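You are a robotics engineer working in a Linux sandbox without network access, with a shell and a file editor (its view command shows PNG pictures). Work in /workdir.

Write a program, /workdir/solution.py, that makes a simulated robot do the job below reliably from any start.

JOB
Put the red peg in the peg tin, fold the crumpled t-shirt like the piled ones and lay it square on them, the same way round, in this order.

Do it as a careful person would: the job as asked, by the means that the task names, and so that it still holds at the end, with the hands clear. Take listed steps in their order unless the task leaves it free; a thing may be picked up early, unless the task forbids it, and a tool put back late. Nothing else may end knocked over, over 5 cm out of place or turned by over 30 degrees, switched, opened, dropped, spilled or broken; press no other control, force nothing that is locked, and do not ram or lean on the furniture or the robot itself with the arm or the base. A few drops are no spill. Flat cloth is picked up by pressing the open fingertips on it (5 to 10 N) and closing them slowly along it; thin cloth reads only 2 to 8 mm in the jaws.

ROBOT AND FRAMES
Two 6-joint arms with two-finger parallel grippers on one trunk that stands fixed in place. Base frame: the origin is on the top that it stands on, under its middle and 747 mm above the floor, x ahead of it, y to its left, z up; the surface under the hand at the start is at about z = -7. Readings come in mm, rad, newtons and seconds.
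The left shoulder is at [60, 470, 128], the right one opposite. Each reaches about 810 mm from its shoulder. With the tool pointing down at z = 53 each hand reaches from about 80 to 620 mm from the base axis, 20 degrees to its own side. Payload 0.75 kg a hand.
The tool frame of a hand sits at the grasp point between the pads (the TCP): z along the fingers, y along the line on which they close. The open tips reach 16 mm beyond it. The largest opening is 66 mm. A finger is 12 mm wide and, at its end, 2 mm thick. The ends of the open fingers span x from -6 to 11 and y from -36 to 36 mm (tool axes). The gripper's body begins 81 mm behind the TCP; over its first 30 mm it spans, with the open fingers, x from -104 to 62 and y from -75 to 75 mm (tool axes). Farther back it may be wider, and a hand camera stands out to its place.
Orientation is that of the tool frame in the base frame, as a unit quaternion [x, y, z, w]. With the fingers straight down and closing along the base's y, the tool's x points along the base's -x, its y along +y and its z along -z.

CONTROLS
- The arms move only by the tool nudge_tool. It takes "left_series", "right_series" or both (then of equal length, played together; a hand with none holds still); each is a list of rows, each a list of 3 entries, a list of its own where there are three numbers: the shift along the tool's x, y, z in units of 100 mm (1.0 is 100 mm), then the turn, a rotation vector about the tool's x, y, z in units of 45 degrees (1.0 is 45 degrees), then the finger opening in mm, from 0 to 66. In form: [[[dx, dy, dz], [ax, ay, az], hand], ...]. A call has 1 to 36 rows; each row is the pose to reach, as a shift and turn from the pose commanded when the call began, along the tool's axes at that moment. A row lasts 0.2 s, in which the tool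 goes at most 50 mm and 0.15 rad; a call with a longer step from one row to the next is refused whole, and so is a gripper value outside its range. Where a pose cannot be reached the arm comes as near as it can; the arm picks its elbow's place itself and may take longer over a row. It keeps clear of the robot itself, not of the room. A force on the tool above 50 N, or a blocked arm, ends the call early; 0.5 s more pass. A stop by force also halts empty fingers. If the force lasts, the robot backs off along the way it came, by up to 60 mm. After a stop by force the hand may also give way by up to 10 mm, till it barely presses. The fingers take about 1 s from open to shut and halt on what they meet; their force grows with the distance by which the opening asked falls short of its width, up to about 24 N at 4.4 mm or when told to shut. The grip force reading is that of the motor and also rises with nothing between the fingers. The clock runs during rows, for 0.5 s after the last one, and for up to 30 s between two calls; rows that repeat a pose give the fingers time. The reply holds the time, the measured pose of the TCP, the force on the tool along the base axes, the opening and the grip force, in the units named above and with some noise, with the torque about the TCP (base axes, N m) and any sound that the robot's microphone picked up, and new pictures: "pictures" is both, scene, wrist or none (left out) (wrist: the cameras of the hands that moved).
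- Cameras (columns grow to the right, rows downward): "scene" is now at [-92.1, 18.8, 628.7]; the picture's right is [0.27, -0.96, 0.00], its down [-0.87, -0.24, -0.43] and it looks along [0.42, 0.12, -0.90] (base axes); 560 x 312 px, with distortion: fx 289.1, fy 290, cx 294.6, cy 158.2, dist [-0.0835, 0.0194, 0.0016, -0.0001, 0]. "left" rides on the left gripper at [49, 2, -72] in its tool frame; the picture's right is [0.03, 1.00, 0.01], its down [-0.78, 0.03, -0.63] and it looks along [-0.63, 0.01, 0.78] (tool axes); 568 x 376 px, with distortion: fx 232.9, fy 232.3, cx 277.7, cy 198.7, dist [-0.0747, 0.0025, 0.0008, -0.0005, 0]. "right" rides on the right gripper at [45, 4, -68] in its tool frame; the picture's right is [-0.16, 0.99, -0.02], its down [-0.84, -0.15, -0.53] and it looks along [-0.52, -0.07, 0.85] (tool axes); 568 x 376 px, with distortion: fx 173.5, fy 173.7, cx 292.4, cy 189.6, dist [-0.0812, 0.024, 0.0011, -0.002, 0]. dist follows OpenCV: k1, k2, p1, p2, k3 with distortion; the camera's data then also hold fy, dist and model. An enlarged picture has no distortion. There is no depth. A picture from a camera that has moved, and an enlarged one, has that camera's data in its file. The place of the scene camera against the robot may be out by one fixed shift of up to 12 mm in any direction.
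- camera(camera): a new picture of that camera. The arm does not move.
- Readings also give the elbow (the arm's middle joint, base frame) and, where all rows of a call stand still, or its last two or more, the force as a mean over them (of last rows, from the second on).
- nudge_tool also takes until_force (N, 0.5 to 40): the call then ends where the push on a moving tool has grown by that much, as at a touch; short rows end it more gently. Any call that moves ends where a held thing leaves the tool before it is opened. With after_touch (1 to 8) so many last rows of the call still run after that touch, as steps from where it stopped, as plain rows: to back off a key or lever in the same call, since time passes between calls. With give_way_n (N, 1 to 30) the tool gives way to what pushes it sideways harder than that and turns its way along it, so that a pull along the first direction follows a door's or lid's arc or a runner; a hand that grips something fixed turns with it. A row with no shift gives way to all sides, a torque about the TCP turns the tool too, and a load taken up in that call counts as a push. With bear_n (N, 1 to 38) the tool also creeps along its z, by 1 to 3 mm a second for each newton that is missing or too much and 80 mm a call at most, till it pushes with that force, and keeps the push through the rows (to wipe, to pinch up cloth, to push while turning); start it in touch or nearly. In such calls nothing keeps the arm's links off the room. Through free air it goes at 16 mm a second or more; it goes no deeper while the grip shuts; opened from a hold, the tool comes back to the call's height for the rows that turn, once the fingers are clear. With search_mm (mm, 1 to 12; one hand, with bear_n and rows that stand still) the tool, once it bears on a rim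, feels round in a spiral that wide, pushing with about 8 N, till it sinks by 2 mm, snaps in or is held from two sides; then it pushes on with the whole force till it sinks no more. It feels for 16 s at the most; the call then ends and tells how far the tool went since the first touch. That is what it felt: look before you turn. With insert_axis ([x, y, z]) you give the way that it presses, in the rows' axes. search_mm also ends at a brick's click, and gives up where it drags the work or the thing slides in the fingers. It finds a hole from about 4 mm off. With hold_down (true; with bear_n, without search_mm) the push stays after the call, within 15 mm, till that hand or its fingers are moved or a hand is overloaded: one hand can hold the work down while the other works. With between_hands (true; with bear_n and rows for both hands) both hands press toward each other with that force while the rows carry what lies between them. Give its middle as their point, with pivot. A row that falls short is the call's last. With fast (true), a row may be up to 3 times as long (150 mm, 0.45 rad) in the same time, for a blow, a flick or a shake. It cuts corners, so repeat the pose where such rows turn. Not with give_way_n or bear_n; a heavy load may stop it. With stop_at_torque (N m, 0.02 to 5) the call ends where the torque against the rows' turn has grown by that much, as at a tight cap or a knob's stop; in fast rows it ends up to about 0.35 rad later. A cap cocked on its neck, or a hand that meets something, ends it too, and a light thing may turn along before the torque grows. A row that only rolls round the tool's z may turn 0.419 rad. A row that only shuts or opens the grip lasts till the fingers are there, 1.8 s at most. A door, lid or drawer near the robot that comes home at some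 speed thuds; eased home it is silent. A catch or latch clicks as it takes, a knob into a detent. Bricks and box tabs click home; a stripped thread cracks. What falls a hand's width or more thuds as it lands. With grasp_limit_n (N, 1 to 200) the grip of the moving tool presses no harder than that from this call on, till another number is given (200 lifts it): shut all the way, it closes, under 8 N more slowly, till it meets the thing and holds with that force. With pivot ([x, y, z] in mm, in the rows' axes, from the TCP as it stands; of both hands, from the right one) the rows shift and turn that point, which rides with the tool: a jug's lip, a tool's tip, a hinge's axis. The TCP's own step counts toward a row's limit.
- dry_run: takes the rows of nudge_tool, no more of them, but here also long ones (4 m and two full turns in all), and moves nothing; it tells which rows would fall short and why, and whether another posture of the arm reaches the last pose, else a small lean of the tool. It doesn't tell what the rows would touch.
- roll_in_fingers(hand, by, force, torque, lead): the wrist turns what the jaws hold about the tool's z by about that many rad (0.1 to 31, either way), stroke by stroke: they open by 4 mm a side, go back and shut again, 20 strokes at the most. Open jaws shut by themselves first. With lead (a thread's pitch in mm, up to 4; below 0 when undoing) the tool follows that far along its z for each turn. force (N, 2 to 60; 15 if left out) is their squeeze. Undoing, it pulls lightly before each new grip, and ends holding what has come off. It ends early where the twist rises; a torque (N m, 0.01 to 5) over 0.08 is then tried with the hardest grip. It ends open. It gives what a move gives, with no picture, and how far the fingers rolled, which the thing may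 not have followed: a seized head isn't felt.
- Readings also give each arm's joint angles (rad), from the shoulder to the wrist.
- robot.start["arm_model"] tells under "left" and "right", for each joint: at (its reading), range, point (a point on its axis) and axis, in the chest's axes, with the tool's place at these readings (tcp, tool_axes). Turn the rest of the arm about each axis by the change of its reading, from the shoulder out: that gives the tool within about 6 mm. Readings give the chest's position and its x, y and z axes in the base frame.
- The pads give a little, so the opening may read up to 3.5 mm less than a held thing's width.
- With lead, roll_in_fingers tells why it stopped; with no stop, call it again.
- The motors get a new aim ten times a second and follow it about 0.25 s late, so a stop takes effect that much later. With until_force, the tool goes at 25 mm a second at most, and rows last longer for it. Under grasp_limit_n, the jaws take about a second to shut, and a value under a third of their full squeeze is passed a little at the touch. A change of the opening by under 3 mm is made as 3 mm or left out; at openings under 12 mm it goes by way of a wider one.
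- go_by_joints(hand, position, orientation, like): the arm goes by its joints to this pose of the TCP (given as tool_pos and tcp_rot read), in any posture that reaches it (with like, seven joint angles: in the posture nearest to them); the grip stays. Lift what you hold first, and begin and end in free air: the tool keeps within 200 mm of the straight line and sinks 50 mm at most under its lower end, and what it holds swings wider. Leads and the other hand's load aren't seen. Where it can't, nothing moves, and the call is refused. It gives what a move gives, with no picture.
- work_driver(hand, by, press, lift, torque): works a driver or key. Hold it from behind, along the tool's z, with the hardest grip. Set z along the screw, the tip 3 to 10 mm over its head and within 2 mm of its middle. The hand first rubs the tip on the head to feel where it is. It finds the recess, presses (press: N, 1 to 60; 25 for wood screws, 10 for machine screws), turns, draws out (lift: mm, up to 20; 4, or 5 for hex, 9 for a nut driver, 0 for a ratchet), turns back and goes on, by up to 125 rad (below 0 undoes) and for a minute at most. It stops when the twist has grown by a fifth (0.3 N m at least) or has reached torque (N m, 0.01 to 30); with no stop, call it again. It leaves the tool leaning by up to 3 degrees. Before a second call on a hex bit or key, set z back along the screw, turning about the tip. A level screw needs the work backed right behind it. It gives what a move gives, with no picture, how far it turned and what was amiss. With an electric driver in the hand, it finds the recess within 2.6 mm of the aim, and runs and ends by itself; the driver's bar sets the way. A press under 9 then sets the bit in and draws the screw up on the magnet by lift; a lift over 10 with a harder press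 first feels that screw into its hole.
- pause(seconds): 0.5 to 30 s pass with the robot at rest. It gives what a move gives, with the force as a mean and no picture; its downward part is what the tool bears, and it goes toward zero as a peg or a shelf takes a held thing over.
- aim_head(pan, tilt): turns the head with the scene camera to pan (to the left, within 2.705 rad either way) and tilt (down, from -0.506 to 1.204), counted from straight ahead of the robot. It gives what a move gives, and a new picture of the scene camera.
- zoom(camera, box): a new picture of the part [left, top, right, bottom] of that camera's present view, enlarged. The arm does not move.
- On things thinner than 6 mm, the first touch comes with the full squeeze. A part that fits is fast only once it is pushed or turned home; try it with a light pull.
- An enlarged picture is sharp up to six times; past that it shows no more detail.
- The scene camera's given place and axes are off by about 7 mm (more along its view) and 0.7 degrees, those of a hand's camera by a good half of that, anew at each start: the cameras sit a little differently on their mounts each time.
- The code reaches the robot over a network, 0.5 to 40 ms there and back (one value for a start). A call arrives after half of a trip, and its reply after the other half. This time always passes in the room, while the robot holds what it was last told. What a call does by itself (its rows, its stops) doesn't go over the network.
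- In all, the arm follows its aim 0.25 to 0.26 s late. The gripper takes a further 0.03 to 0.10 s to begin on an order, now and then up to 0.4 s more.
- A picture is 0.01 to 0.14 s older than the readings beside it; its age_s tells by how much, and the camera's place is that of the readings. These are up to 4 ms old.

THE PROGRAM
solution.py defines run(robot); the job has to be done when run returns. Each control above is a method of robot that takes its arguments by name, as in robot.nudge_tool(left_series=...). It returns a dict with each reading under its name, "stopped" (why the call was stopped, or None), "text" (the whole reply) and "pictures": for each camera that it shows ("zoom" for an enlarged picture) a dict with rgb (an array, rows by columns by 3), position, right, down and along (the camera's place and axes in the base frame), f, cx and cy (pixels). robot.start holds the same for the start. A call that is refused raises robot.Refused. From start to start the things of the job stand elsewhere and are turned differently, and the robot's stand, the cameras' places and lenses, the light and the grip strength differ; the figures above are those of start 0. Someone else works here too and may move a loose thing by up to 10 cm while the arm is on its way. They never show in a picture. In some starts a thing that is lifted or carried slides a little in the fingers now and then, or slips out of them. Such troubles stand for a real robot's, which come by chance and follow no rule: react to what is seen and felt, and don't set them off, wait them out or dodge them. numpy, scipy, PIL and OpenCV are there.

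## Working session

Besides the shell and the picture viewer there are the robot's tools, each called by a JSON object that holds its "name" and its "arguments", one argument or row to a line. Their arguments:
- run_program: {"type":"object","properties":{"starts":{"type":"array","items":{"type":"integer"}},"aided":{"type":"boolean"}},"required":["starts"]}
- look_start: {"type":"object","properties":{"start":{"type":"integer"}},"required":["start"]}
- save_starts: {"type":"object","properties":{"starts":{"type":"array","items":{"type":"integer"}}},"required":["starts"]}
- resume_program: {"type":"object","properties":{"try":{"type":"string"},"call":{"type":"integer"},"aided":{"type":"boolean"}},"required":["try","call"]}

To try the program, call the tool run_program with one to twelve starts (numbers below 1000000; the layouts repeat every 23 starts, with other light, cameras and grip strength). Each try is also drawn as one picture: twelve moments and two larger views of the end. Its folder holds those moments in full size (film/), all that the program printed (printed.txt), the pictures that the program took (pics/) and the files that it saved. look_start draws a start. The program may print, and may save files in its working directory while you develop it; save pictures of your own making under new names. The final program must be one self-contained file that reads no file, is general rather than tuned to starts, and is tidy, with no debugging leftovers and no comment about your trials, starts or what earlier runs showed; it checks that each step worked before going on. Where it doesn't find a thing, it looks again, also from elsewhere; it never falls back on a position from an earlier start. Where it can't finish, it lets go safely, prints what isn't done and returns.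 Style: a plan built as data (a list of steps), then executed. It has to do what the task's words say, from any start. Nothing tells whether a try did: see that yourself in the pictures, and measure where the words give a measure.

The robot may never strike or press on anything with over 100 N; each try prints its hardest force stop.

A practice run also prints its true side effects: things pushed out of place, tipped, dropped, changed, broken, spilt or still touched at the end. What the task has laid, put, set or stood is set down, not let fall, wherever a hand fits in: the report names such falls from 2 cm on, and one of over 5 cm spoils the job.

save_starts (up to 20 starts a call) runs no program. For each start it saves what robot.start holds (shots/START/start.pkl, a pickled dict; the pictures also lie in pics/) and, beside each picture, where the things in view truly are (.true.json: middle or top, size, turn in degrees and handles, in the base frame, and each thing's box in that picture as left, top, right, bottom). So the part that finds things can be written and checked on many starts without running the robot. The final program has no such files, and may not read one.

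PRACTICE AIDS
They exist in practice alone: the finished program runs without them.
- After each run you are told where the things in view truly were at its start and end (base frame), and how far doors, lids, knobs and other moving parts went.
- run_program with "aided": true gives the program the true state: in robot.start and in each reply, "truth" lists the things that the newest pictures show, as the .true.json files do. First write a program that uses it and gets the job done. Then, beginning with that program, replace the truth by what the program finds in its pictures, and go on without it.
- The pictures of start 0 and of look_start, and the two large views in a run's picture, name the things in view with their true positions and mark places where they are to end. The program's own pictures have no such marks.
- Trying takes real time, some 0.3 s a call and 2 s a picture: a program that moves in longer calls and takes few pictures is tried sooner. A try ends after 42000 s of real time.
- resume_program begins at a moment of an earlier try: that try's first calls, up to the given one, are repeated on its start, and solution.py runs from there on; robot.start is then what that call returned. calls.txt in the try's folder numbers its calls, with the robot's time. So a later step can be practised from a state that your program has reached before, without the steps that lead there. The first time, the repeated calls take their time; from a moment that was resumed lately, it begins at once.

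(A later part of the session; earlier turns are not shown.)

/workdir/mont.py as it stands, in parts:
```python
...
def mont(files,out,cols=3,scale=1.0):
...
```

```bash
cd /workdir; ls runs/039_start19; cat runs/039_start19/log.txt | cut -c1-220
```

```text
calls.txt
film
film.png
k_01_take_sleeves.pkl
k_02_take_sleeves.pkl
k_03_lay_by_hem.pkl
k_04_fold_right.pkl
k_05_fold_right.pkl
k_06_fold_over.pkl
k_07_fold_over.pkl
k_08_fold_left.pkl
k_09_fold_over.pkl
k_10_fold_over.pkl
k_11_fold_over.pkl
k_12_fold_in_half.pkl
k_13_fold_in_half.pkl
k_14_lay_on_pile.pkl
k_15_lay_on_pile.pkl
k_16_down.pkl
k_17_laid.pkl
k_18_final.pkl
log.txt
pics
printed.txt
solution.py
top_01_take_sleeves.png
top_02_take_sleeves.png
top_03_lay_by_hem.png
top_04_fold_right.png
top_05_fold_right.png
top_06_fold_over.png
top_07_fold_over.png
top_08_fold_left.png
top_09_fold_over.png
top_10_fold_over.png
top_11_fold_over.png
top_12_fold_in_half.png
top_13_fold_in_half.png
top_14_lay_on_pile.png
top_15_lay_on_pile.png
top_16_down.png
top_17_laid.png
top_18_final.png
#2 t=2.8 calibrate>grip l[333 115 204] o0.0 F[-5  5 -3] r[ 318 -153  205] o0.0 F[2 2 1] 
#3 t=6.3 calibrate>park l[303 439 189] o0.0 F[ 7 -2  2] r[ 302 -438  189] o0.0 F[6 2 4] 
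#4 t=8.4 calibrate l[497 169 118] o0.0 F[-15  10  -3] 
#6 t=9.7 calibrate l[379  58 121] o0.0 F[-12  14  -4] 
#8 t=11.1 calibrate l[229 -14 121] o0.0 F[-8 17 -5] 
#10 t=12.6 calibrate l[211 189 119] o0.0 F[ 5 -7  2] 
#12 t=16.6 calibrate>park l[296 438 185] o0.0 F[-6 -1 -5] 
#13 t=18.7 calibrate r[ 498 -203  119] o0.0 F[-12  -7  -3] 
#15 t=20.2 calibrate r[360 -61 120] o0.0 F[-10 -13  -3] 
#17 t=21.6 calibrate r[232  13 119] o0.0 F[ -7 -16  -3] 
#19 t=23.4 calibrate r[ 150 -228  118] o0.0 F[3 6 0] 
#21 t=28.0 calibrate>park r[ 298 -438  187] o0.0 F[-4  0 -5] 
#24 t=31.2 calibrate>hover l[452 149  31] o0.0 F[1 0 3] 
#25 t=31.9 calibrate>hover l[451 149  15] o0.0 F[ 2 -1  3] 
#26 t=35.7 calibrate>bear l[451 149  -5] o0.0 F[ 1 -1  8] 
#27 t=38.6 calibrate>park l[301 437 188] o0.0 F[ 6 -2  4] 
== calibrate: resume at call 28 t=39.6 real=32
#32 t=42.9 stow_peg r[253 -31 147] o46.3 F[ -4 -11  -4] 
#34 t=44.3 stow_peg>hover r[257 -26  34] o46.3 F[1 0 4] 
#35 t=45.0 stow_peg>hover r[253 -29  19] o46.3 F[1 0 3] 
#36 t=46.5 stow_peg>lower r[253 -28  -2] o46.3 F[1 1 4] 
#37 t=47.6 stow_peg>grip r[252 -28  -3] o14.8 F[3 4 4] 
#38 t=51.2 stow_peg>carry r[ 311 -215  143] o14.8 F[ 2  4 -2] 
#40 t=52.4 stow_peg>hover r[ 304 -227   55] o14.7 F[0 1 4] 
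#41 t=53.1 stow_peg>hover r[ 303 -229   39] o14.7 F[0 2 2] 
#42 t=55.2 stow_peg>lower r[ 304 -229    2] o14.7 F[0 1 8] 
#43 t=56.1 stow_peg>grip r[ 303 -228    0] o24.8 F[1 1 4] 
#44 t=57.1 stow_peg r[ 300 -231   68] o24.8 F[ 1  1 -5] 
#45 t=59.6 stow_peg>park r[ 300 -437  188] o24.8 F[5 2 1] 
== stow_peg: resume at call 48 t=60.9 real=55
lane Box(centre=array([90., 40.]), yaw=0, length=0.0, width=0.0) 10.0
== plan_lane: resume at call 52 t=62.3 real=57
   shirt take_sleeves [[69, 156, -5], [24, 206, -5], [-5, 236, -1], [130, 101, -6], [26, 272, -5]] 0.24 67.0
#54 t=65.2 pinch>hover l[154 103  18] o40.0 F[ 1 -1  4] 
#55 t=65.9 pinch>hover l[153 105   5] o40.0 F[ 2 -1  4] 
#56 t=67.8 pinch>bear l[153 104  -2] o39.8 F[-1  4 10] 
#57 t=69.1 pinch>grip l[150 102  -2] o3.1 F[-1  0  8] 
#58 t=74.0 take_sleeves>carry l[498 110 333] o2.8 F[ 1 -1  4] 
   shirt take_sleeves [[540, 107, 40], [371, 69, -5], [339, 96, -3], [496, 107, 310], [495, 149, 109]] 0.15 348.0
tips [Tip(point=array([335., 130.]), outward=array([-1. ,  0.1]), angle=np.float64(84.55737211648665)), Tip(point=array([371.9,  39.1]), outward=array([-0.7, -0.7]), angle=np.float64(107.3048673991882))] [358.8 126.9]
#60 t=77.8 pinch>hover r[362 128  19] o39.7 F[2 1 3] 
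#61 t=78.5 pinch>hover r[362 126   6] o39.7 F[2 2 4] 
#62 t=80.4 pinch>bear r[363 128  -1] o39.6 F[ 0 -2  8] 
#63 t=82.3 pinch>grip r[362 131  -2] o4.3 F[ 4 12  8] 
== take_sleeves: resume at call 64 t=83.4 real=392
#65 t=88.7 lay_by_sleeves>carry l[190 239  42] o2.6 F[ 5 -7  0] r[ 194 -158   41] o4.1 F[ 4  8 -2] 
#66 t=90.0 lay_by_sleeves>grip l[190 240  42] o39.6 F[ 4 -4 -1] r[ 194 -159   41] o40.1 F[ 3  7 -1] 
#67 t=92.7 lay_by_sleeves>park l[296 440 184] o39.6 F[-6  1 -5] r[ 299 -440  187] o40.1 F[-5  0 -4] 
== lay_by_sleeves: resume at call 68 t=93.7 real=534
   shirt lay_by_hem [[454, 229, -5], [475, -62, -5], [171, -174, -4], [189, 278, 11], [217, 43, -5]] 0.75 42.0
hem {'left': array([471. , 234.5]), 'right': array([496.5, -59.5])} 295.10379529921335
#70 t=96.9 pinch>hover l[463 211  19] o39.6 F[ 2 -1  4] r[483 -38  21] o37.1 F[1 1 2] 
#71 t=97.7 pinch>hover l[459 212   4] o39.6 F[ 1 -1  4] r[481 -41   3] o37.1 F[1 2 3] 
#72 t=99.6 pinch>bear l[461 210  -3] o36.4 F[ 4 -3 10] 
#73 t=101.5 pinch>bear r[483 -39  -2] o37.0 F[1 1 8] 
#74 t=107.0 pinch>grip l[461 207  -3] o6.2 F[ 5 -2  8] r[482 -38  -2] o5.1 F[-1 -2  7] 
#75 t=111.1 lay_by_hem>carry l[ 74 170 467] o2.3 F[ 2 -4  8] r[ 74 -87 468] o2.6 F[2 8 6] 
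#76 t=115.1 lay_by_hem>carry l[520 164   5] o2.3 F[-13   7   0] r[521 -85   6] o2.6 F[-13 -10   0] 
== lay_by_hem: resume at call 77 t=116.1 real=827
#78 t=117.0 fold_right>grip l[522 165   4] o22.3 F[-10   6   0] 
#79 t=117.7 fold_right l[525 181   5] o22.3 F[ 16 -10  -2] 
#80 t=120.6 fold_right>park l[303 438 186] o22.3 F[ 6 -2  2] 
   shirt fold_right [[515, 178, -5], [514, -92, -2], [229, -150, -5], [196, 190, -5], [102, 8, -5]] 0.89 28.0
flat Box(centre=array([96.8, 10.2]), yaw=np.float64(5.0624682266818), length=0.0, width=0.0) 172.96935431938212 306.0
#82 t=124.4 pinch>hover l[ 230 -152   20] o34.3 F[ 0 -3  3] 
#83 t=125.2 pinch>hover l[ 230 -152    5] o34.3 F[ 1 -2  2] 
#84 t=127.1 pinch>bear l[ 230 -155    1] o34.3 F[ 1 -2  8] 
#85 t=132.6 pinch>grip l[ 234 -155    2] o8.0 F[ 3 -6 10] 
#86 t=135.1 fold_right>carry l[ 231 -135   42] o6.4 F[-5 19 -1] r[518 -69  27] o2.6 F[ 7  7 -3] 
   shirt fold_right [[515, 178, -5], [512, -77, 16], [222, -147, 36], [196, 190, -5], [106, 4, -5]] 0.83 63.0
dragged Box(centre=array([96.8, 10.2]), yaw=np.float64(5.0624682266818), length=0.0, width=0.0) Box(centre=array([100.5,   6.5]), yaw=np.float64(3.924459727433184), length=0.0, width=0.0)
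#88 t=136.9 fold_over>carry l[217 -43  10] o4.3 F[  4 -14   2] r[512 -40  12] o2.6 F[-4 -4  3] 
   shirt fold_over [[515, 178, -5], [507, -49, 2], [209, -53, 3], [196, 190, -5], [105, 5, -5]] 0.7 32.0
excess {'left': np.float64(13.461632982151428), 'right': np.float64(-10.639877916105746)} [106, 100, 93, 69, -13, -37, -42, None, None, -13, 48, 80, 81, 73]
#90 t=137.7 fold_over>carry l[215 -21  10] o4.3 F[  4 -13   2] 
   shirt fold_over [[515, 178, -5], [507, -48, 2], [207, -31, 3], [196, 190, -5], [102, 9, -5]] 0.68 32.0
excess {'left': np.float64(-2.3860857604838657), 'right': np.float64(-13.920296406437075)} [89, 82, 71, 43, -40, -58, -78, -150, None, -68, 19, 77, 79, 66]
#92 t=143.3 fold_over>grip l[215 -19   9] o20.4 F[ 2 -9  0] r[512 -38  11] o19.6 F[1 1 2] 
#93 t=144.4 fold_right>fold_over l[213 -13  79] o20.4 F[ 0  0 -5] r[512 -38  74] o19.6 F[10 10  0] 
#94 t=149.1 fold_over>park l[300 440 186] o20.4 F[3 0 0] r[ 302 -436  186] o19.6 F[6 2 3] 
== fold_right: resume at call 95 t=150.1 real=1286
   shirt fold_left [[515, 178, -5], [490, -63, 0], [208, -37, 16], [196, 190, -5], [102, 10, -5]] 0.68 39.0
left Box(centre=array([97.5, 12.5]), yaw=np.float64(2.9179962292422745), length=0.0, width=0.0) 426.3083812852515 131.89555534324717 178.04668130282016 [94, 89, 77, 67, 66, 69, 69, 72, 72, 75, 78, 84, 88, 45]
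#97 t=154.2 pinch>hover l[521 165  21] o34.3 F[ 3 -1  4] r[209 196  17] o31.6 F[0 2 4] 
#98 t=154.9 pinch>hover l[517 166   4] o34.3 F[ 3 -1  4] r[205 196   5] o31.6 F[1 2 4] 
#99 t=156.8 pinch>bear l[519 165  -3] o34.0 F[ 2  0 10] 
#100 t=158.7 pinch>bear r[206 199   2] o31.5 F[ 1 -4  8] 
#101 t=164.2 pinch>grip l[517 159  -3] o4.1 F[10 -7  9] r[203 201   1] o4.8 F[3 6 9] 
#102 t=166.2 fold_over>carry l[513 118  10] o3.7 F[-15  12  -1] r[202 101  14] o4.6 F[ -2 -14   0] 
   shirt fold_over [[510, 114, 7], [489, -63, 1], [208, -38, 16], [196, 75, 4], [101, 10, -5]] 0.48 39.0
excess {'left': np.float64(8.597481498247163), 'right': np.float64(7.046136882456466)} [98, 97, 91, 70, 49, -24, None, None, -38, 13, 99, 100, 104, 92]
#104 t=167.0 fold_over>carry l[512 102   9] o3.7 F[-15  13   0] r[201  89   4] o4.6 F[ 4 18  1] 
   shirt fold_over [[508, 99, 6], [489, -62, 1], [207, -38, 16], [198, 66, -1], [101, 9, -5]] 0.47 39.0
excess {'left': np.float64(6.39551465630727), 'right': np.float64(-2.2606913777537017)} [89, 84, 72, 57, 45, 41, None, None, -29, 31, 98, 96, 95, 93]
#106 t=167.8 fold_over>carry l[514  91   9] o3.7 F[-14  12   1] 
   shirt fold_over [[511, 87, 6], [489, -63, 1], [208, -38, 16], [198, 66, -1], [101, 9, -5]] 0.47 39.0
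excess {'left': np.float64(3.4528563655072446), 'right': np.float64(-2.7660672419083028)} [89, 83, 71, 56, 44, 41, None, None, -30, 29, 96, 92, 88, 82]
#108 t=168.8 fold_over>grip l[515  91   9] o19.7 F[-6  4  1] r[201  88   2] o19.5 F[ 4 19  1] 
#109 t=169.9 fold_left>fold_over l[514  90  80] o19.7 F[ 16 -14   2] r[200  85  76] o19.6 F[ 1  0 -4] 
#110 t=174.2 fold_over>park l[303 440 188] o19.7 F[ 6 -2  3] r[ 297 -438  187] o19.6 F[-2  1 -4] 
== fold_left: resume at call 111 t=175.2 real=1508
   shirt fold_in_half [[508, 90, 7], [489, -63, 1], [208, -38, 16], [198, 67, 2], [101, 9, -5]] 0.47 39.0
strip Box(centre=array([94.5, 14. ]), yaw=np.float64(3.4397106264556654), length=0.0, width=0.0) [85, 83, 82, 87, 89, 89, 93, 96, 96, 96, 94, 91, 88, 84] [97, 92, 79, 72, 70, 73, 73, 73, 75, 75, 80, 87, 90, 80]
#113 t=178.5 scoop>hover l[504 128  33] o35.8 F[2 0 3] r[506 -50  34] o35.6 F[1 0 4] 
#114 t=179.2 scoop>hover l[503 127  17] o35.8 F[2 0 3] r[503 -52  17] o35.6 F[2 1 3] 
#115 t=181.2 scoop>bear l[503 127  15] o35.6 F[-1  3  8] 
#116 t=182.9 scoop>bear l[501  91  14] o35.8 F[-11   7   2] 
#117 t=184.8 scoop>bear r[503 -52   9] o35.5 F[-3 -4  9] 
#118 t=186.5 scoop>bear r[510 -27   9] o35.8 F[-13 -13   5] 
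#119 t=187.8 scoop>grip l[502  91  14] o3.6 F[-11   6   1] r[500 -17   6] o2.9 F[-6 -4  3] 
#120 t=188.9 fold_in_half>carry l[558  92  31] o3.5 F[-12   5   1] r[566  -4  34] o2.9 F[-14  -9   2] 
#121 t=194.1 fold_in_half>carry l[223  73  46] o3.4 F[ 0 -2  5] r[231 -28  50] o2.5 F[2 1 4] 
   shirt fold_in_half [[199, 54, 29], [251, -32, 46], [255, -39, 19], [250, 79, 1], [148, 22, -5]] 0.3 70.0
landing Box(centre=array([140.2,  24.5]), yaw=np.float64(3.4397106264556654), length=0.0, width=0.0) 52.039735966249495
#123 t=195.1 fold_in_half>carry l[190  78  19] o3.4 F[ 1 -2  4] r[195 -23  18] o2.5 F[0 2 4] 
#124 t=196.0 let_go>grip l[190  78  18] o20.4 F[ 1 -2  4] r[196 -23  17] o20.5 F[2 1 3] 
#125 t=197.5 fold_in_half>let_go l[183 125  61] o20.4 F[-1 -4 -5] r[192 -69  60] o20.5 F[ 0  8 -4] 
== fold_in_half: resume at call 126 t=198.5 real=1628
#127 t=199.4 lay_on_pile l[180 158 117] o20.4 F[-1  0 -5] r[193 -98 120] o20.5 F[ 0  6 -3] 
   shirt lay_on_pile [[178, 72, 8], [227, -34, 28], [245, -39, 15], [247, 80, 2], [148, 22, -5]] 0.29 40.0
packet Box(centre=array([139.5,  25.2]), yaw=np.float64(3.4397106264556654), length=0.0, width=0.0) 237.99666956074503 [90, 85, 88, 91, 90, 88] [100, 96, 96, 102, 102, 100]
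#129 t=200.8 scoop>hover l[208 109  40] o56.4 F[-1 -1  3] r[221 -62  42] o56.5 F[0 1 3] 
#130 t=201.5 scoop>hover l[206 113  21] o56.4 F[-1 -2  3] r[221 -66  23] o56.5 F[2 0 2] 
#131 t=203.4 scoop>bear l[206 114  14] o55.4 F[ 0 -4  0] 
#132 t=204.6 scoop>bear l[205 111  15] o56.4 F[ 0 -5  0] ['stopped in row 4 (left hand): the force on the tool passed its limit at 65 N (the readings are from after the ']
#133 t=206.5 scoop>bear r[222 -62  11] o56.4 F[-3 -4 10] 
#134 t=207.8 scoop>bear r[222 -57  11] o56.1 F[ 1  9 -2] ['stopped in row 5 (right hand): the force on the tool passed its limit at 52 N (the readings are from after the']
#135 t=213.4 scoop>grip l[206 110  17] o5.2 F[ 0 -3  0] r[221 -61   8] o7.4 F[1 2 0] 
   shirt lay_on_pile [[180, 72, 13], [221, -49, 9], [243, -39, 11], [247, 80, 1], [148, 21, -5]] 0.28 35.0
grip [74.  -4.9] 82.82652568978982
#137 t=215.9 lay_on_pile>carry l[275 119 272] o5.0 F[-6  4 -5] r[285 -55 271] o4.6 F[-6 -7 -4] 
#138 t=219.7 lay_on_pile>carry l[-114 -148  200] o4.5 F[ 0 -3  4] r[ -98 -317  202] o4.3 F[-3  3  4] 
   shirt down [[-114, -186, 201], [-100, -312, 199], [-102, -307, 167], [-138, -181, 131], [-160, -240, 209]] 0.12 243.0
#140 t=222.3 lay_on_pile>carry l[  44 -141   63] o2.4 F[ 0 -1  3] r[  56 -307   59] o4.2 F[0 1 4] 
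   shirt laid [[65, -172, 48], [52, -308, 55], [27, -299, 49], [-17, -183, 61], [25, -228, 78]] 0.24 112.0
#142 t=223.3 let_go>grip l[  44 -140   63] o20.4 F[0 1 3] r[  56 -307   59] o20.2 F[0 1 2] 
#143 t=224.1 lay_on_pile>let_go l[  41 -123   49] o20.4 F[  2 -12  -2] r[  57 -310   59] o20.2 F[2 6 0] ["right hand out of reach, approached as far as the arm can: row 1 (row 1: the arm would meet the robot's body; "]
#144 t=226.0 lay_on_pile l[247 -72 191] o20.4 F[-6 16 -6] r[ 264 -338  181] o20.2 F[-4 -4 -4] 
#145 t=229.1 lay_on_pile>park l[298 440 188] o20.4 F[3 0 1] r[ 295 -440  185] o20.2 F[-6  0 -4] 
   shirt final [[66, -173, 48], [59, -312, 47], [30, -299, 52], [-17, -183, 62], [91, -226, 37]] 0.26 79.0
== lay_on_pile: resume at call 147 t=230.1 real=1860
```

```bash
cd /workdir; cat mont.py; python3 mont.py 6 0.8 runs/039_start19/top_*.png
```

```text
import sys,cv2,numpy as np,glob,os
def mont(files,out,cols=3,scale=1.0):
    ims=[]
    for f in files:
        im=cv2.imread(f) if isinstance(f,str) else f
        if scale!=1: im=cv2.resize(im,None,fx=scale,fy=scale,interpolation=cv2.INTER_CUBIC if scale>1 else cv2.INTER_AREA)
        if isinstance(f,str): cv2.putText(im,os.path.basename(f)[:-4],(3,13),0,0.45,(0,255,255),1)
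        ims.append(im)
    h=max(i.shape[0] for i in ims);w=max(i.shape[1] for i in ims)
    cols=min(cols,len(ims))
    rows=(len(ims)+cols-1)//cols
    M=np.zeros((rows*h,cols*w,3),np.uint8)
    for k,i in enumerate(ims): M[k//cols*h:k//cols*h+i.shape[0],k%cols*w:k%cols*w+i.shape[1]]=i
    cv2.imwrite(out,M)
if __name__=='__main__':
    mont(sys.argv[3:],'/workdir/tmp/v.png',int(sys.argv[1]),float(sys.argv[2]))
```

View /workdir/tmp/v.png

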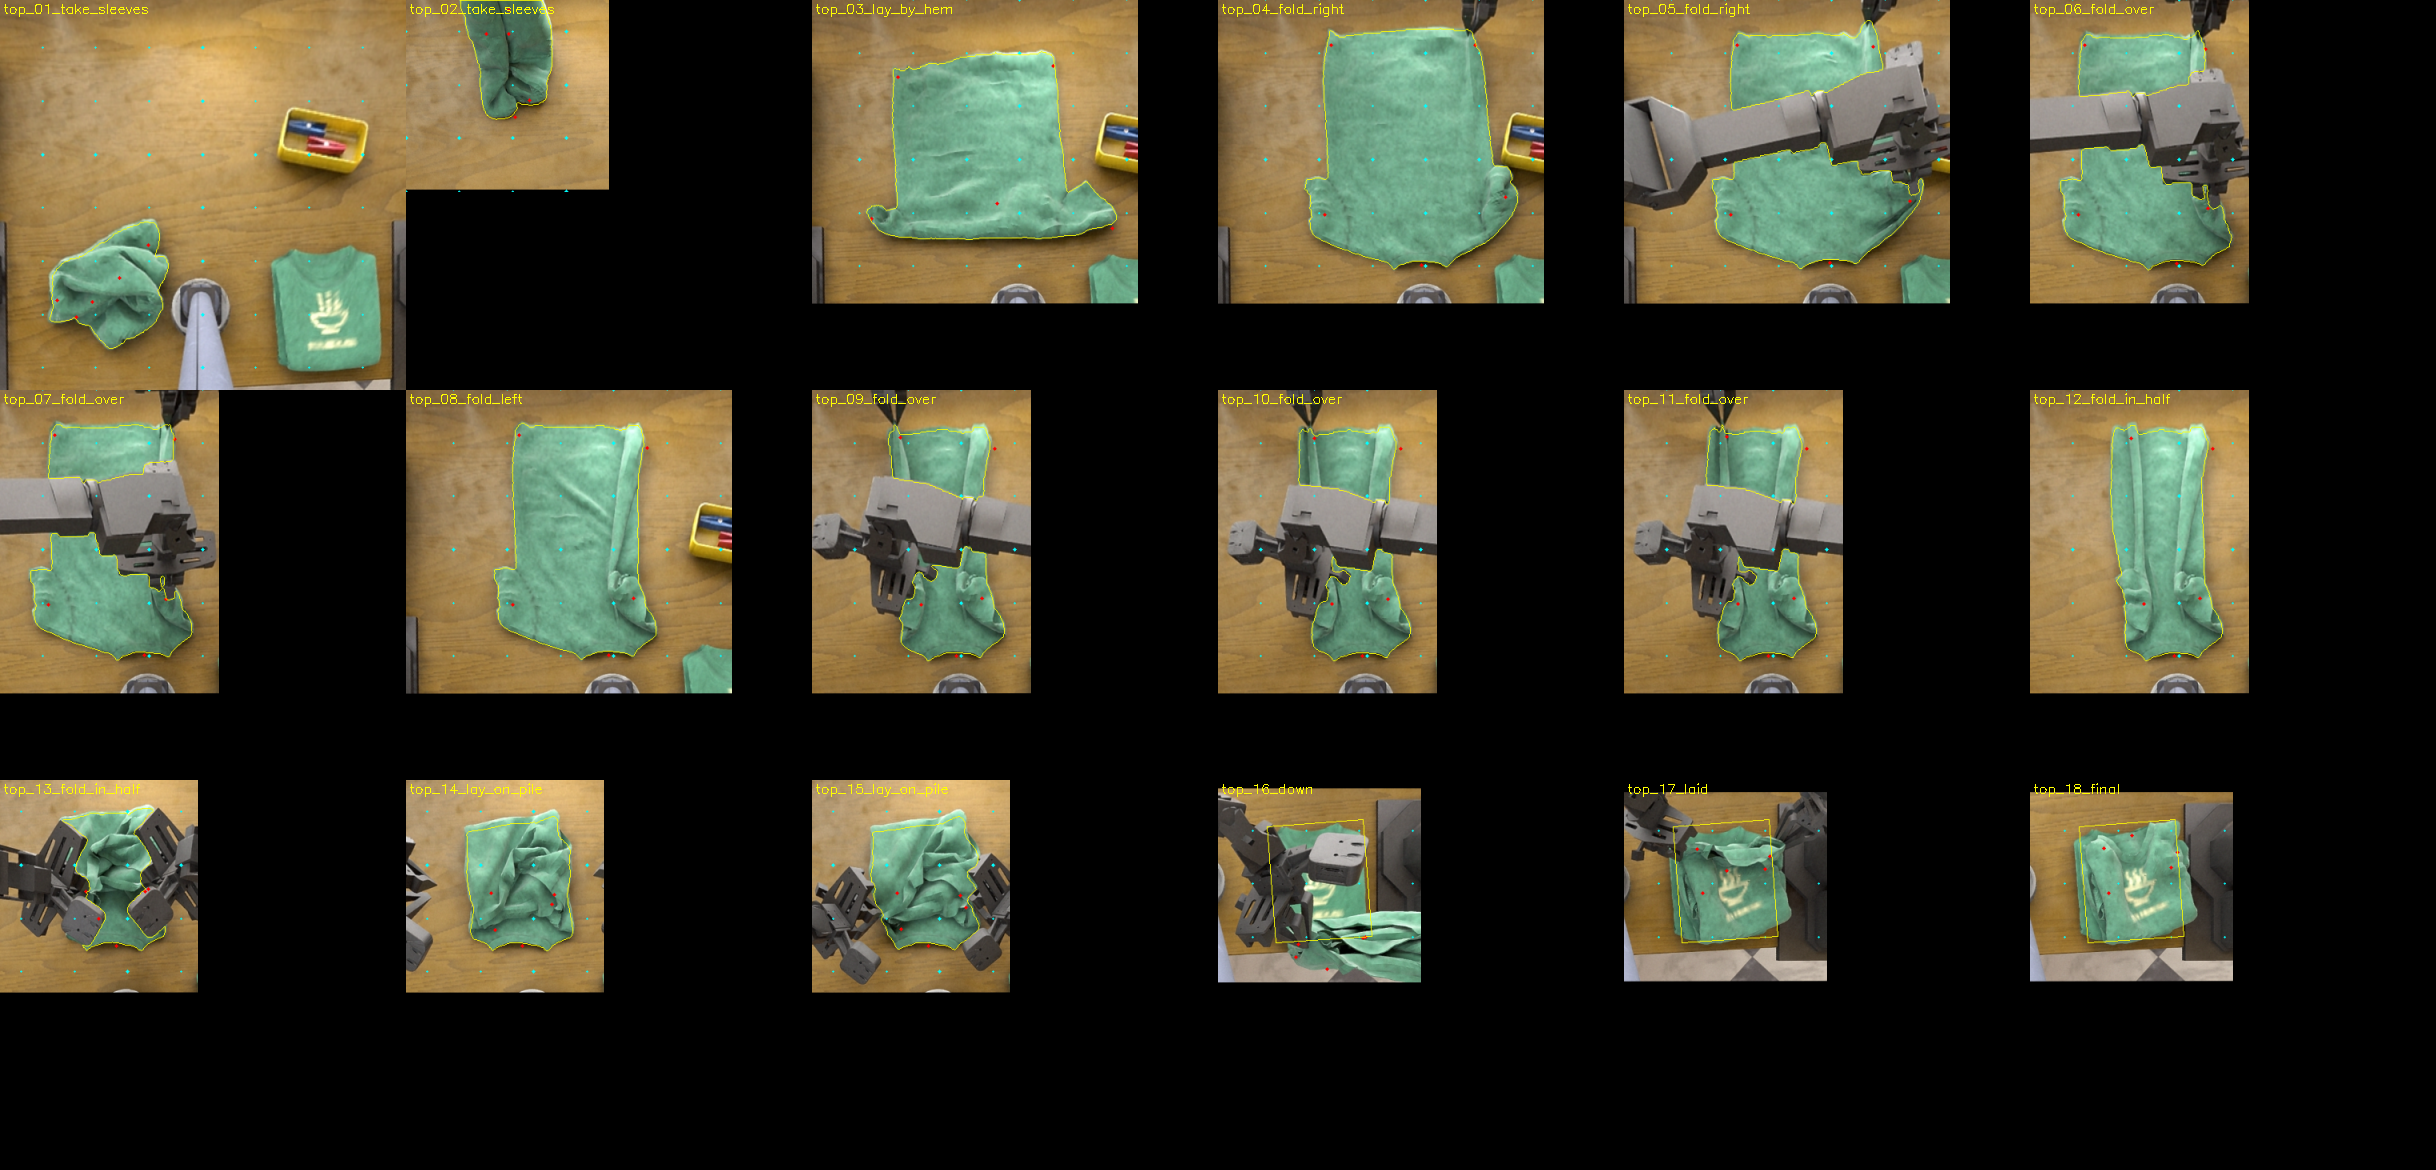

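```bash
cd /workdir; cat > st.py <<'E'
import sys,glob,cv2,re,os
from mont import mont
run,cols,scale=sys.argv[1],int(sys.argv[2]),float(sys.argv[3]);ims=[]
for pat in sys.argv[4:]:
  name,_,k=pat.partition(':')
  for d in sorted(glob.glob(f'/workdir/runs/{run}_start*'),key=lambda d:int(re.findall(r'start(\d+)',d)[0])):
    fs=sorted(glob.glob(f'{d}/top_*_{name}.png'))
    try: f=fs[int(k or 0)]
    except IndexError: continue
    im=cv2.imread(f);im=cv2.resize(im,None,fx=scale,fy=scale,interpolation=cv2.INTER_CUBIC if scale>1 else cv2.INTER_AREA)
    cv2.putText(im,d.split('start')[-1]+' '+name,(3,14),0,0.5,(0,255,255),1);ims.append(im)
mont(ims,'/workdir/tmp/v.png',cols)
E
python3 st.py 039 6 0.75 lay_by_hem:0 fold_right:0; for s in 0 1 2 5 8 9 12 13 17 18; do echo == $s; grep -E "stopped|reach|TROUBLE|^lane|^hem|^flat|^dragged" runs/039_start$s/log.txt | cut -c1-260; done
```

```text
== 0
#42 t=54.5 stow_peg>lower r[ 258 -197   14] o14.9 F[0 0 0] ['stopped in row 7 (right hand): the force on the tool changed by as much as was asked; the commanded pose now l']
#43 t=55.8 stow_peg>lower r[ 259 -195   14] o14.9 F[0 1 1] ['stopped in row 3 (right hand): the force on the tool changed by as much as was asked; the commanded pose now l']
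lane Box(centre=array([ 90., 110.]), yaw=0, length=0.0, width=0.0) 27.5
hem {'left': array([459., 308.]), 'right': array([493.5,  14. ])} 296.01731368283174
flat Box(centre=array([ 93.8, 114.5]), yaw=np.float64(1.0869041543825217), length=0.0, width=0.0) 172.62818077161646 297.0
dragged Box(centre=array([95. , 47.8]), yaw=np.float64(1.0869041543825217), length=0.0, width=0.0) Box(centre=array([96.8, 53.8]), yaw=np.float64(-0.29357732755227445), length=0.0, width=0.0)
#93 t=141.8 fold_over>carry r[517   7   5] o1.7 F[-6 -6  1] ['right hand out of reach, approached as far as the arm can: row 1 (row 1: joint 2 at its end (1 is at the shoul']
TROUBLE fold_right a move was cut short
== 1
#36 t=48.7 stow_peg>lower r[276  64   6] o45.7 F[-2 -6  0] ['stopped in row 5 (right hand): the force on the tool changed by as much as was asked; the commanded pose now l']
lane Box(centre=array([ 90., 100.]), yaw=0, length=0.0, width=0.0) 25.0
hem {'left': array([447. , 228.5]), 'right': array([453. , -56.5])} 285.0631508981826
flat Box(centre=array([97.5, 95. ]), yaw=np.float64(-0.7562603680111873), length=0.0, width=0.0) 214.02431268991103 308.25
dragged Box(centre=array([96.9, 51.5]), yaw=np.float64(-0.7562603680111873), length=0.0, width=0.0) Box(centre=array([97.5, 51.5]), yaw=np.float64(-1.7401518717531053), length=0.0, width=0.0)
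#124 t=194.3 fold_in_half>carry l[307 110 122] o4.1 F[-4  4 -2] r[328  -4 125] o6.1 F[-6 -9 -2] ['stopped in row 20 (right hand): the arm was blocked (hand on the other arm); the commanded pose is now the mea']
TROUBLE fold_in_half a move was cut short
== 2
#42 t=55.4 stow_peg>lower r[ 361 -211   21] o16.6 F[0 2 1] ['stopped in row 7 (right hand): the force on the tool changed by as much as was asked; the commanded pose now l']
#43 t=56.6 stow_peg>lower r[ 363 -209   21] o16.6 F[-1  0  2] ['stopped in row 3 (right hand): the force on the tool changed by as much as was asked; the commanded pose now l']
lane Box(centre=array([90., 85.]), yaw=0, length=0.0, width=0.0) 21.701921959243805
hem {'left': array([481.5, 255.5]), 'right': array([492., -28.])} 283.6943778082322
flat Box(centre=array([105. ,  63.5]), yaw=np.float64(2.674988698608844), length=0.0, width=0.0) 163.87094160402233 292.5
dragged Box(centre=array([105.9,  44.7]), yaw=np.float64(2.674988698608844), length=0.0, width=0.0) Box(centre=array([105. ,  60.5]), yaw=np.float64(-0.38938079101984857), length=0.0, width=0.0)
#98 t=141.7 pinch>hover l[460  96  92] o34.2 F[  6 -10  -1] r[247  77  85] o32.3 F[ 4 11 -1] ['left hand out of reach, approached as far as the arm can: row 14 (row 14: the arm would meet the other arm; sh', 'right hand out of reach, approached as far as the a
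TROUBLE fold_left a hand did not get to its place
== 5
#42 t=56.7 stow_peg>lower r[ 282 -210   13] o15.1 F[-1  0  0] ['stopped in row 8 (right hand): the force on the tool changed by as much as was asked; the commanded pose now l']
#43 t=57.8 stow_peg>lower r[ 282 -211   13] o15.1 F[-1 -1  0] ['stopped in row 3 (right hand): the force on the tool changed by as much as was asked; the commanded pose now l']
lane Box(centre=array([90., 75.]), yaw=0, length=0.0, width=0.0) 18.75
hem {'left': array([451.5, 264.5]), 'right': array([492., -31.])} 298.2624683060207
flat Box(centre=array([95.2, 75.5]), yaw=np.float64(-0.8191054569183436), length=0.0, width=0.0) 172.65406019437546 309.0
dragged Box(centre=array([94.9, 51.6]), yaw=np.float64(-0.8191054569183436), length=0.0, width=0.0) Box(centre=array([96. , 71.8]), yaw=np.float64(-3.4634883640513157), length=0.0, width=0.0)
#110 t=173.4 fold_left>fold_over l[507  80   5] o19.7 F[-3  4  0] r[214 129   4] o20.2 F[ 4 16 -3] ['left hand out of reach, approached as far as the arm can: row 1 (row 1: joint 2 at its end (1 is at the should']
#133 t=209.7 scoop>bear l[217 192  16] o55.6 F[-4  5  6] ['stopped in row 4 (left hand): the force on the tool passed its limit at 66 N (the readings are from after the ']
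TROUBLE lay_on_pile the left hand has no hold
== 8
#42 t=57.7 stow_peg>lower r[ 309 -230   15] o14.1 F[1 0 1] ['stopped in row 8 (right hand): the force on the tool changed by as much as was asked; the commanded pose now l']
#43 t=58.9 stow_peg>lower r[ 312 -227   15] o14.1 F[0 0 1] ['stopped in row 3 (right hand): the force on the tool changed by as much as was asked; the commanded pose now l']
lane Box(centre=array([90., 50.]), yaw=0, length=0.0, width=0.0) 17.239130912935074
hem {'left': array([442.5, 233. ]), 'right': array([501. , -65.5])} 304.1784016001136
TROUBLE lay_by_hem the right hand has no hold
== 9
#42 t=60.9 stow_peg>lower r[ 328 -151   19] o16.0 F[-1 -2  1] ['stopped in row 7 (right hand): the force on the tool changed by as much as was asked; the commanded pose now l']
#43 t=62.2 stow_peg>lower r[ 330 -149   19] o16.0 F[ 0 -2  2] ['stopped in row 4 (right hand): the force on the tool changed by as much as was asked; the commanded pose now l']
lane Box(centre=array([ 90., 135.]), yaw=0, length=0.0, width=0.0) 33.75
hem {'left': array([412.5, 303.5]), 'right': array([459.,  14.])} 293.2106751126227
flat Box(centre=array([126. , 181.2]), yaw=np.float64(-5.880328330032678), length=0.0, width=0.0) 203.08708306245023 318.0
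dragged Box(centre=array([113.8,  62.4]), yaw=np.float64(-5.880328330032678), length=0.0, width=0.0) Box(centre=array([133.5,  98.8]), yaw=np.float64(-9.653148664216012), length=0.0, width=0.0)
#98 t=149.6 pinch>hover l[441  99  97] o33.9 F[  8 -11  -1] r[288  75  93] o31.6 F[ 4 11 -2] ['stopped in row 15 (left hand): the arm was blocked (arm near the other arm); the commanded pose is now the mea']
TROUBLE fold_left a hand did not get to its place
== 12
lane Box(centre=array([ 90., 135.]), yaw=0, length=0.0, width=0.0) 33.75
hem {'left': array([456., 278.]), 'right': array([432., -10.])} 288.99826989101507
flat Box(centre=array([116.2, 121.2]), yaw=np.float64(1.1701340635713653), length=0.0, width=0.0) 179.64410302877343 310.5
dragged Box(centre=array([117.8,  47.7]), yaw=np.float64(1.1701340635713653), length=0.0, width=0.0) Box(centre=array([102.8,  67.2]), yaw=np.float64(-2.772666872703032), length=0.0, width=0.0)
TROUBLE fold_left the right hand cannot reach [233. 280.  70.]
== 13
#42 t=57.4 stow_peg>lower r[ 234 -288   20] o15.5 F[-1 -1  0] ['stopped in row 7 (right hand): the force on the tool changed by as much as was asked; the commanded pose now l']
#43 t=58.4 stow_peg>lower r[ 234 -288   20] o15.5 F[ 0 -1  0] ['stopped in row 3 (right hand): the force on the tool changed by as much as was asked; the commanded pose now l']
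lane Box(centre=array([90., 30.]), yaw=0, length=0.0, width=0.0) 7.5
hem {'left': array([475.5, 198.5]), 'right': array([ 472.5, -104.5])} 303.014851121195
flat Box(centre=array([114. , -11.5]), yaw=np.float64(6.6480593787813875), length=0.0, width=0.0) 186.99611932841742 306.0
dragged Box(centre=array([114. , -11.5]), yaw=np.float64(6.6480593787813875), length=0.0, width=0.0) Box(centre=array([114.8, -11.5]), yaw=np.float64(4.942926956206552), length=0.0, width=0.0)
#142 t=236.8 lay_on_pile>let_go l[  32 -135   54] o19.8 F[  1 -12  -3] r[  33 -300   63] o19.8 F[2 5 0] ["right hand out of reach, approached as far as the arm can: row 2 (row 2: the arm would meet the robot's body; "]
== 17
#42 t=55.3 stow_peg>lower l[ 343 -152   16] o14.8 F[-2  4  0] ['stopped in row 8 (left hand): the force on the tool changed by as much as was asked; the commanded pose now li']
lane Box(centre=array([ 90., 125.]), yaw=0, length=0.0, width=0.0) 31.25
hem {'left': array([465., 311.]), 'right': array([486.,  29.])} 282.78083386255156
flat Box(centre=array([104.2,  87.5]), yaw=np.float64(3.999044696076945), length=0.0, width=0.0) 190.8464805357558 309.75
dragged Box(centre=array([107.4,  42.1]), yaw=np.float64(3.999044696076945), length=0.0, width=0.0) Box(centre=array([111. ,  66.5]), yaw=np.float64(-0.01615659658787033), length=0.0, width=0.0)
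#131 t=195.4 scoop>bear l[215 173  20] o56.2 F[ 1 -1  2] ['stopped in row 4 (left hand): the force on the tool passed its limit at 67 N (the readings are from after the ']
TROUBLE lay_on_pile the left hand has no hold
== 18
#42 t=55.9 stow_peg>lower r[396 -99  13] o15.5 F[-1  0  2] ['stopped in row 8 (right hand): the force on the tool changed by as much as was asked; the commanded pose now l']
#43 t=57.2 stow_peg>lower r[398 -97  13] o15.5 F[0 0 1] ['stopped in row 3 (right hand): the force on the tool changed by as much as was asked; the commanded pose now l']
lane Box(centre=array([ 90., 125.]), yaw=8, length=0.0, width=0.0) 41.65122665260188
hem {'left': array([412.5, 294.5]), 'right': array([450.,  11.])} 285.969403957836
flat Box(centre=array([101.2, 141.5]), yaw=np.float64(5.150379895146946), length=0.0, width=0.0) 210.91439565532792 305.52714485220173
dragged Box(centre=array([110.4,  40.1]), yaw=np.float64(5.150379895146946), length=0.0, width=0.0) Box(centre=array([127.5,  75.5]), yaw=np.float64(0.6830778293775469), length=0.0, width=0.0)
#91 t=141.0 fold_over>carry l[235  97  12] o2.0 F[ 4 -9 -2] r[547  47   9] o1.7 F[-10 -10   1] ['right hand out of reach, approached as far as the arm can: row 1 (row 1: joint 2 at its end (1 is at the shoul']
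TROUBLE fold_right a move was cut short
```

View /workdir/tmp/v.png

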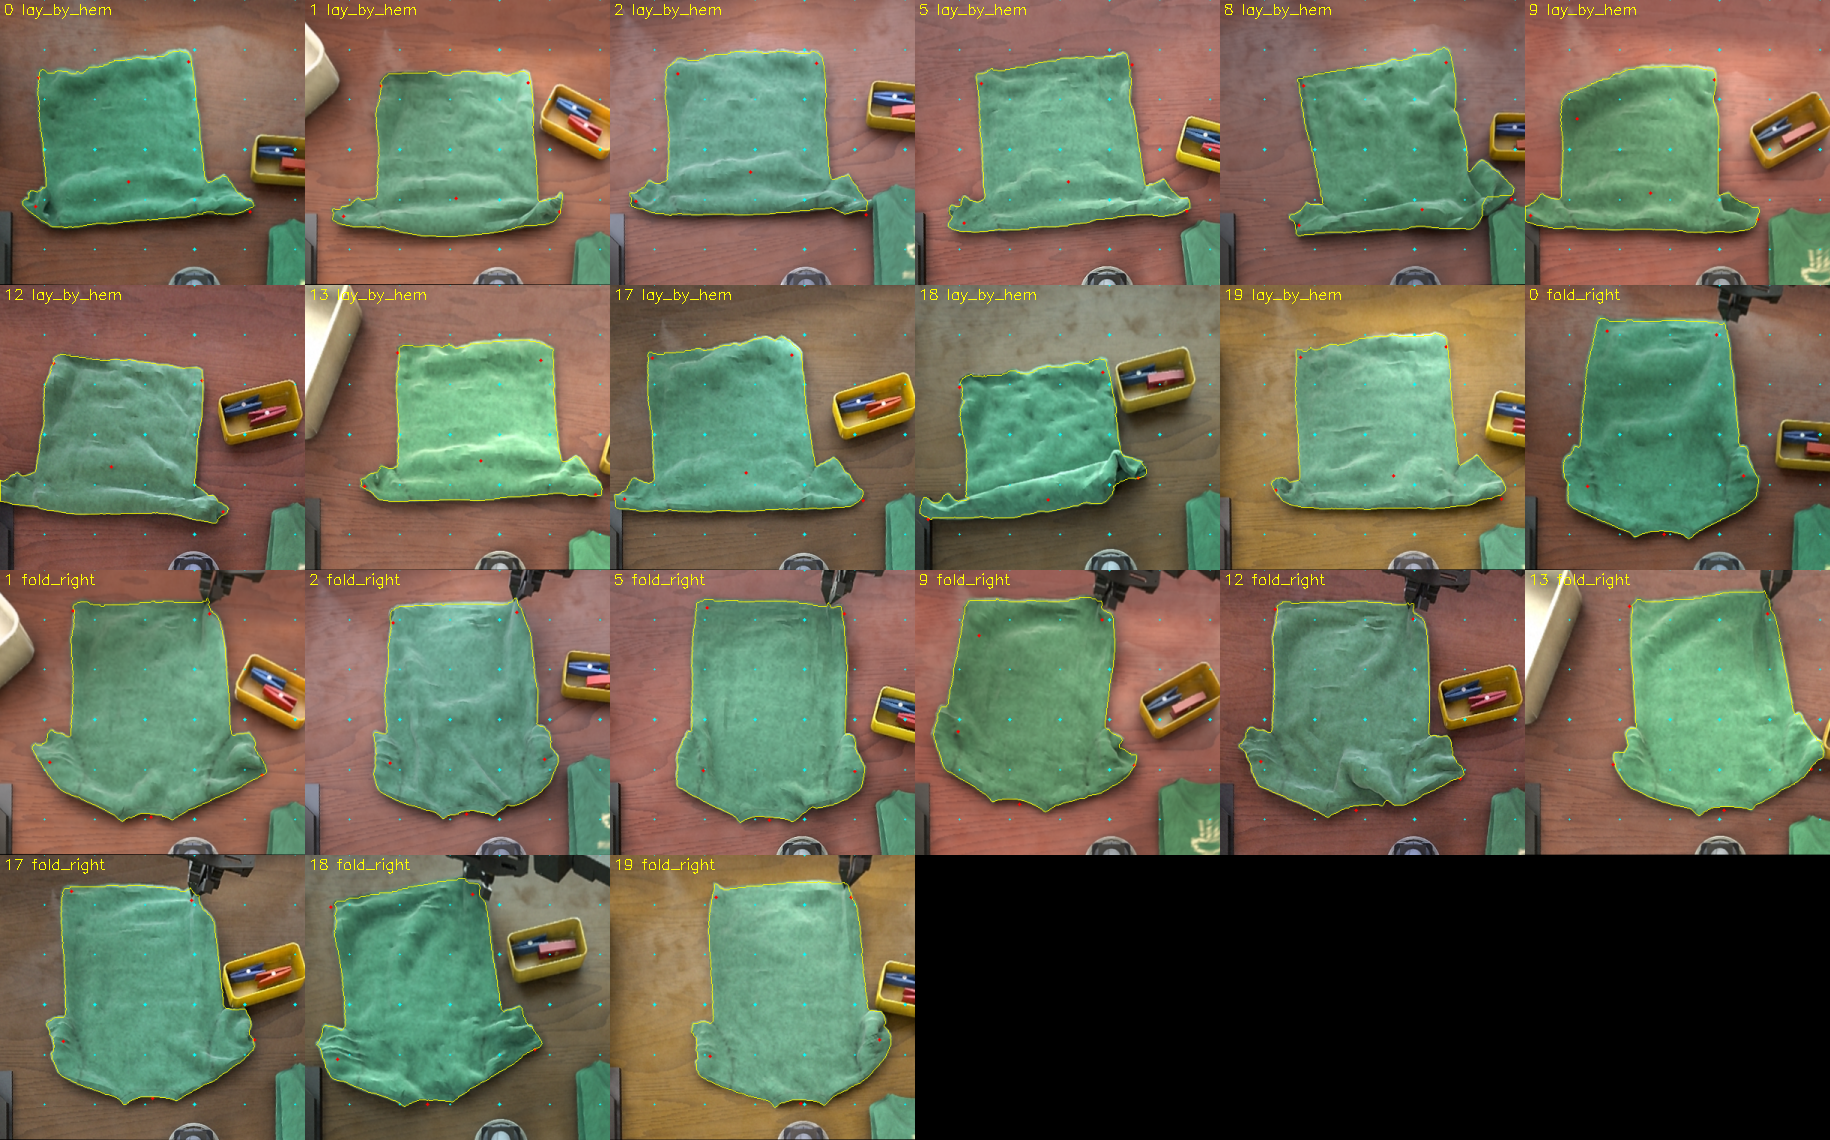

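```bash
cd /workdir; python3 st.py 039 6 0.9 fold_right:1 fold_left:0 fold_in_half:0
```

```text
(no output)
```

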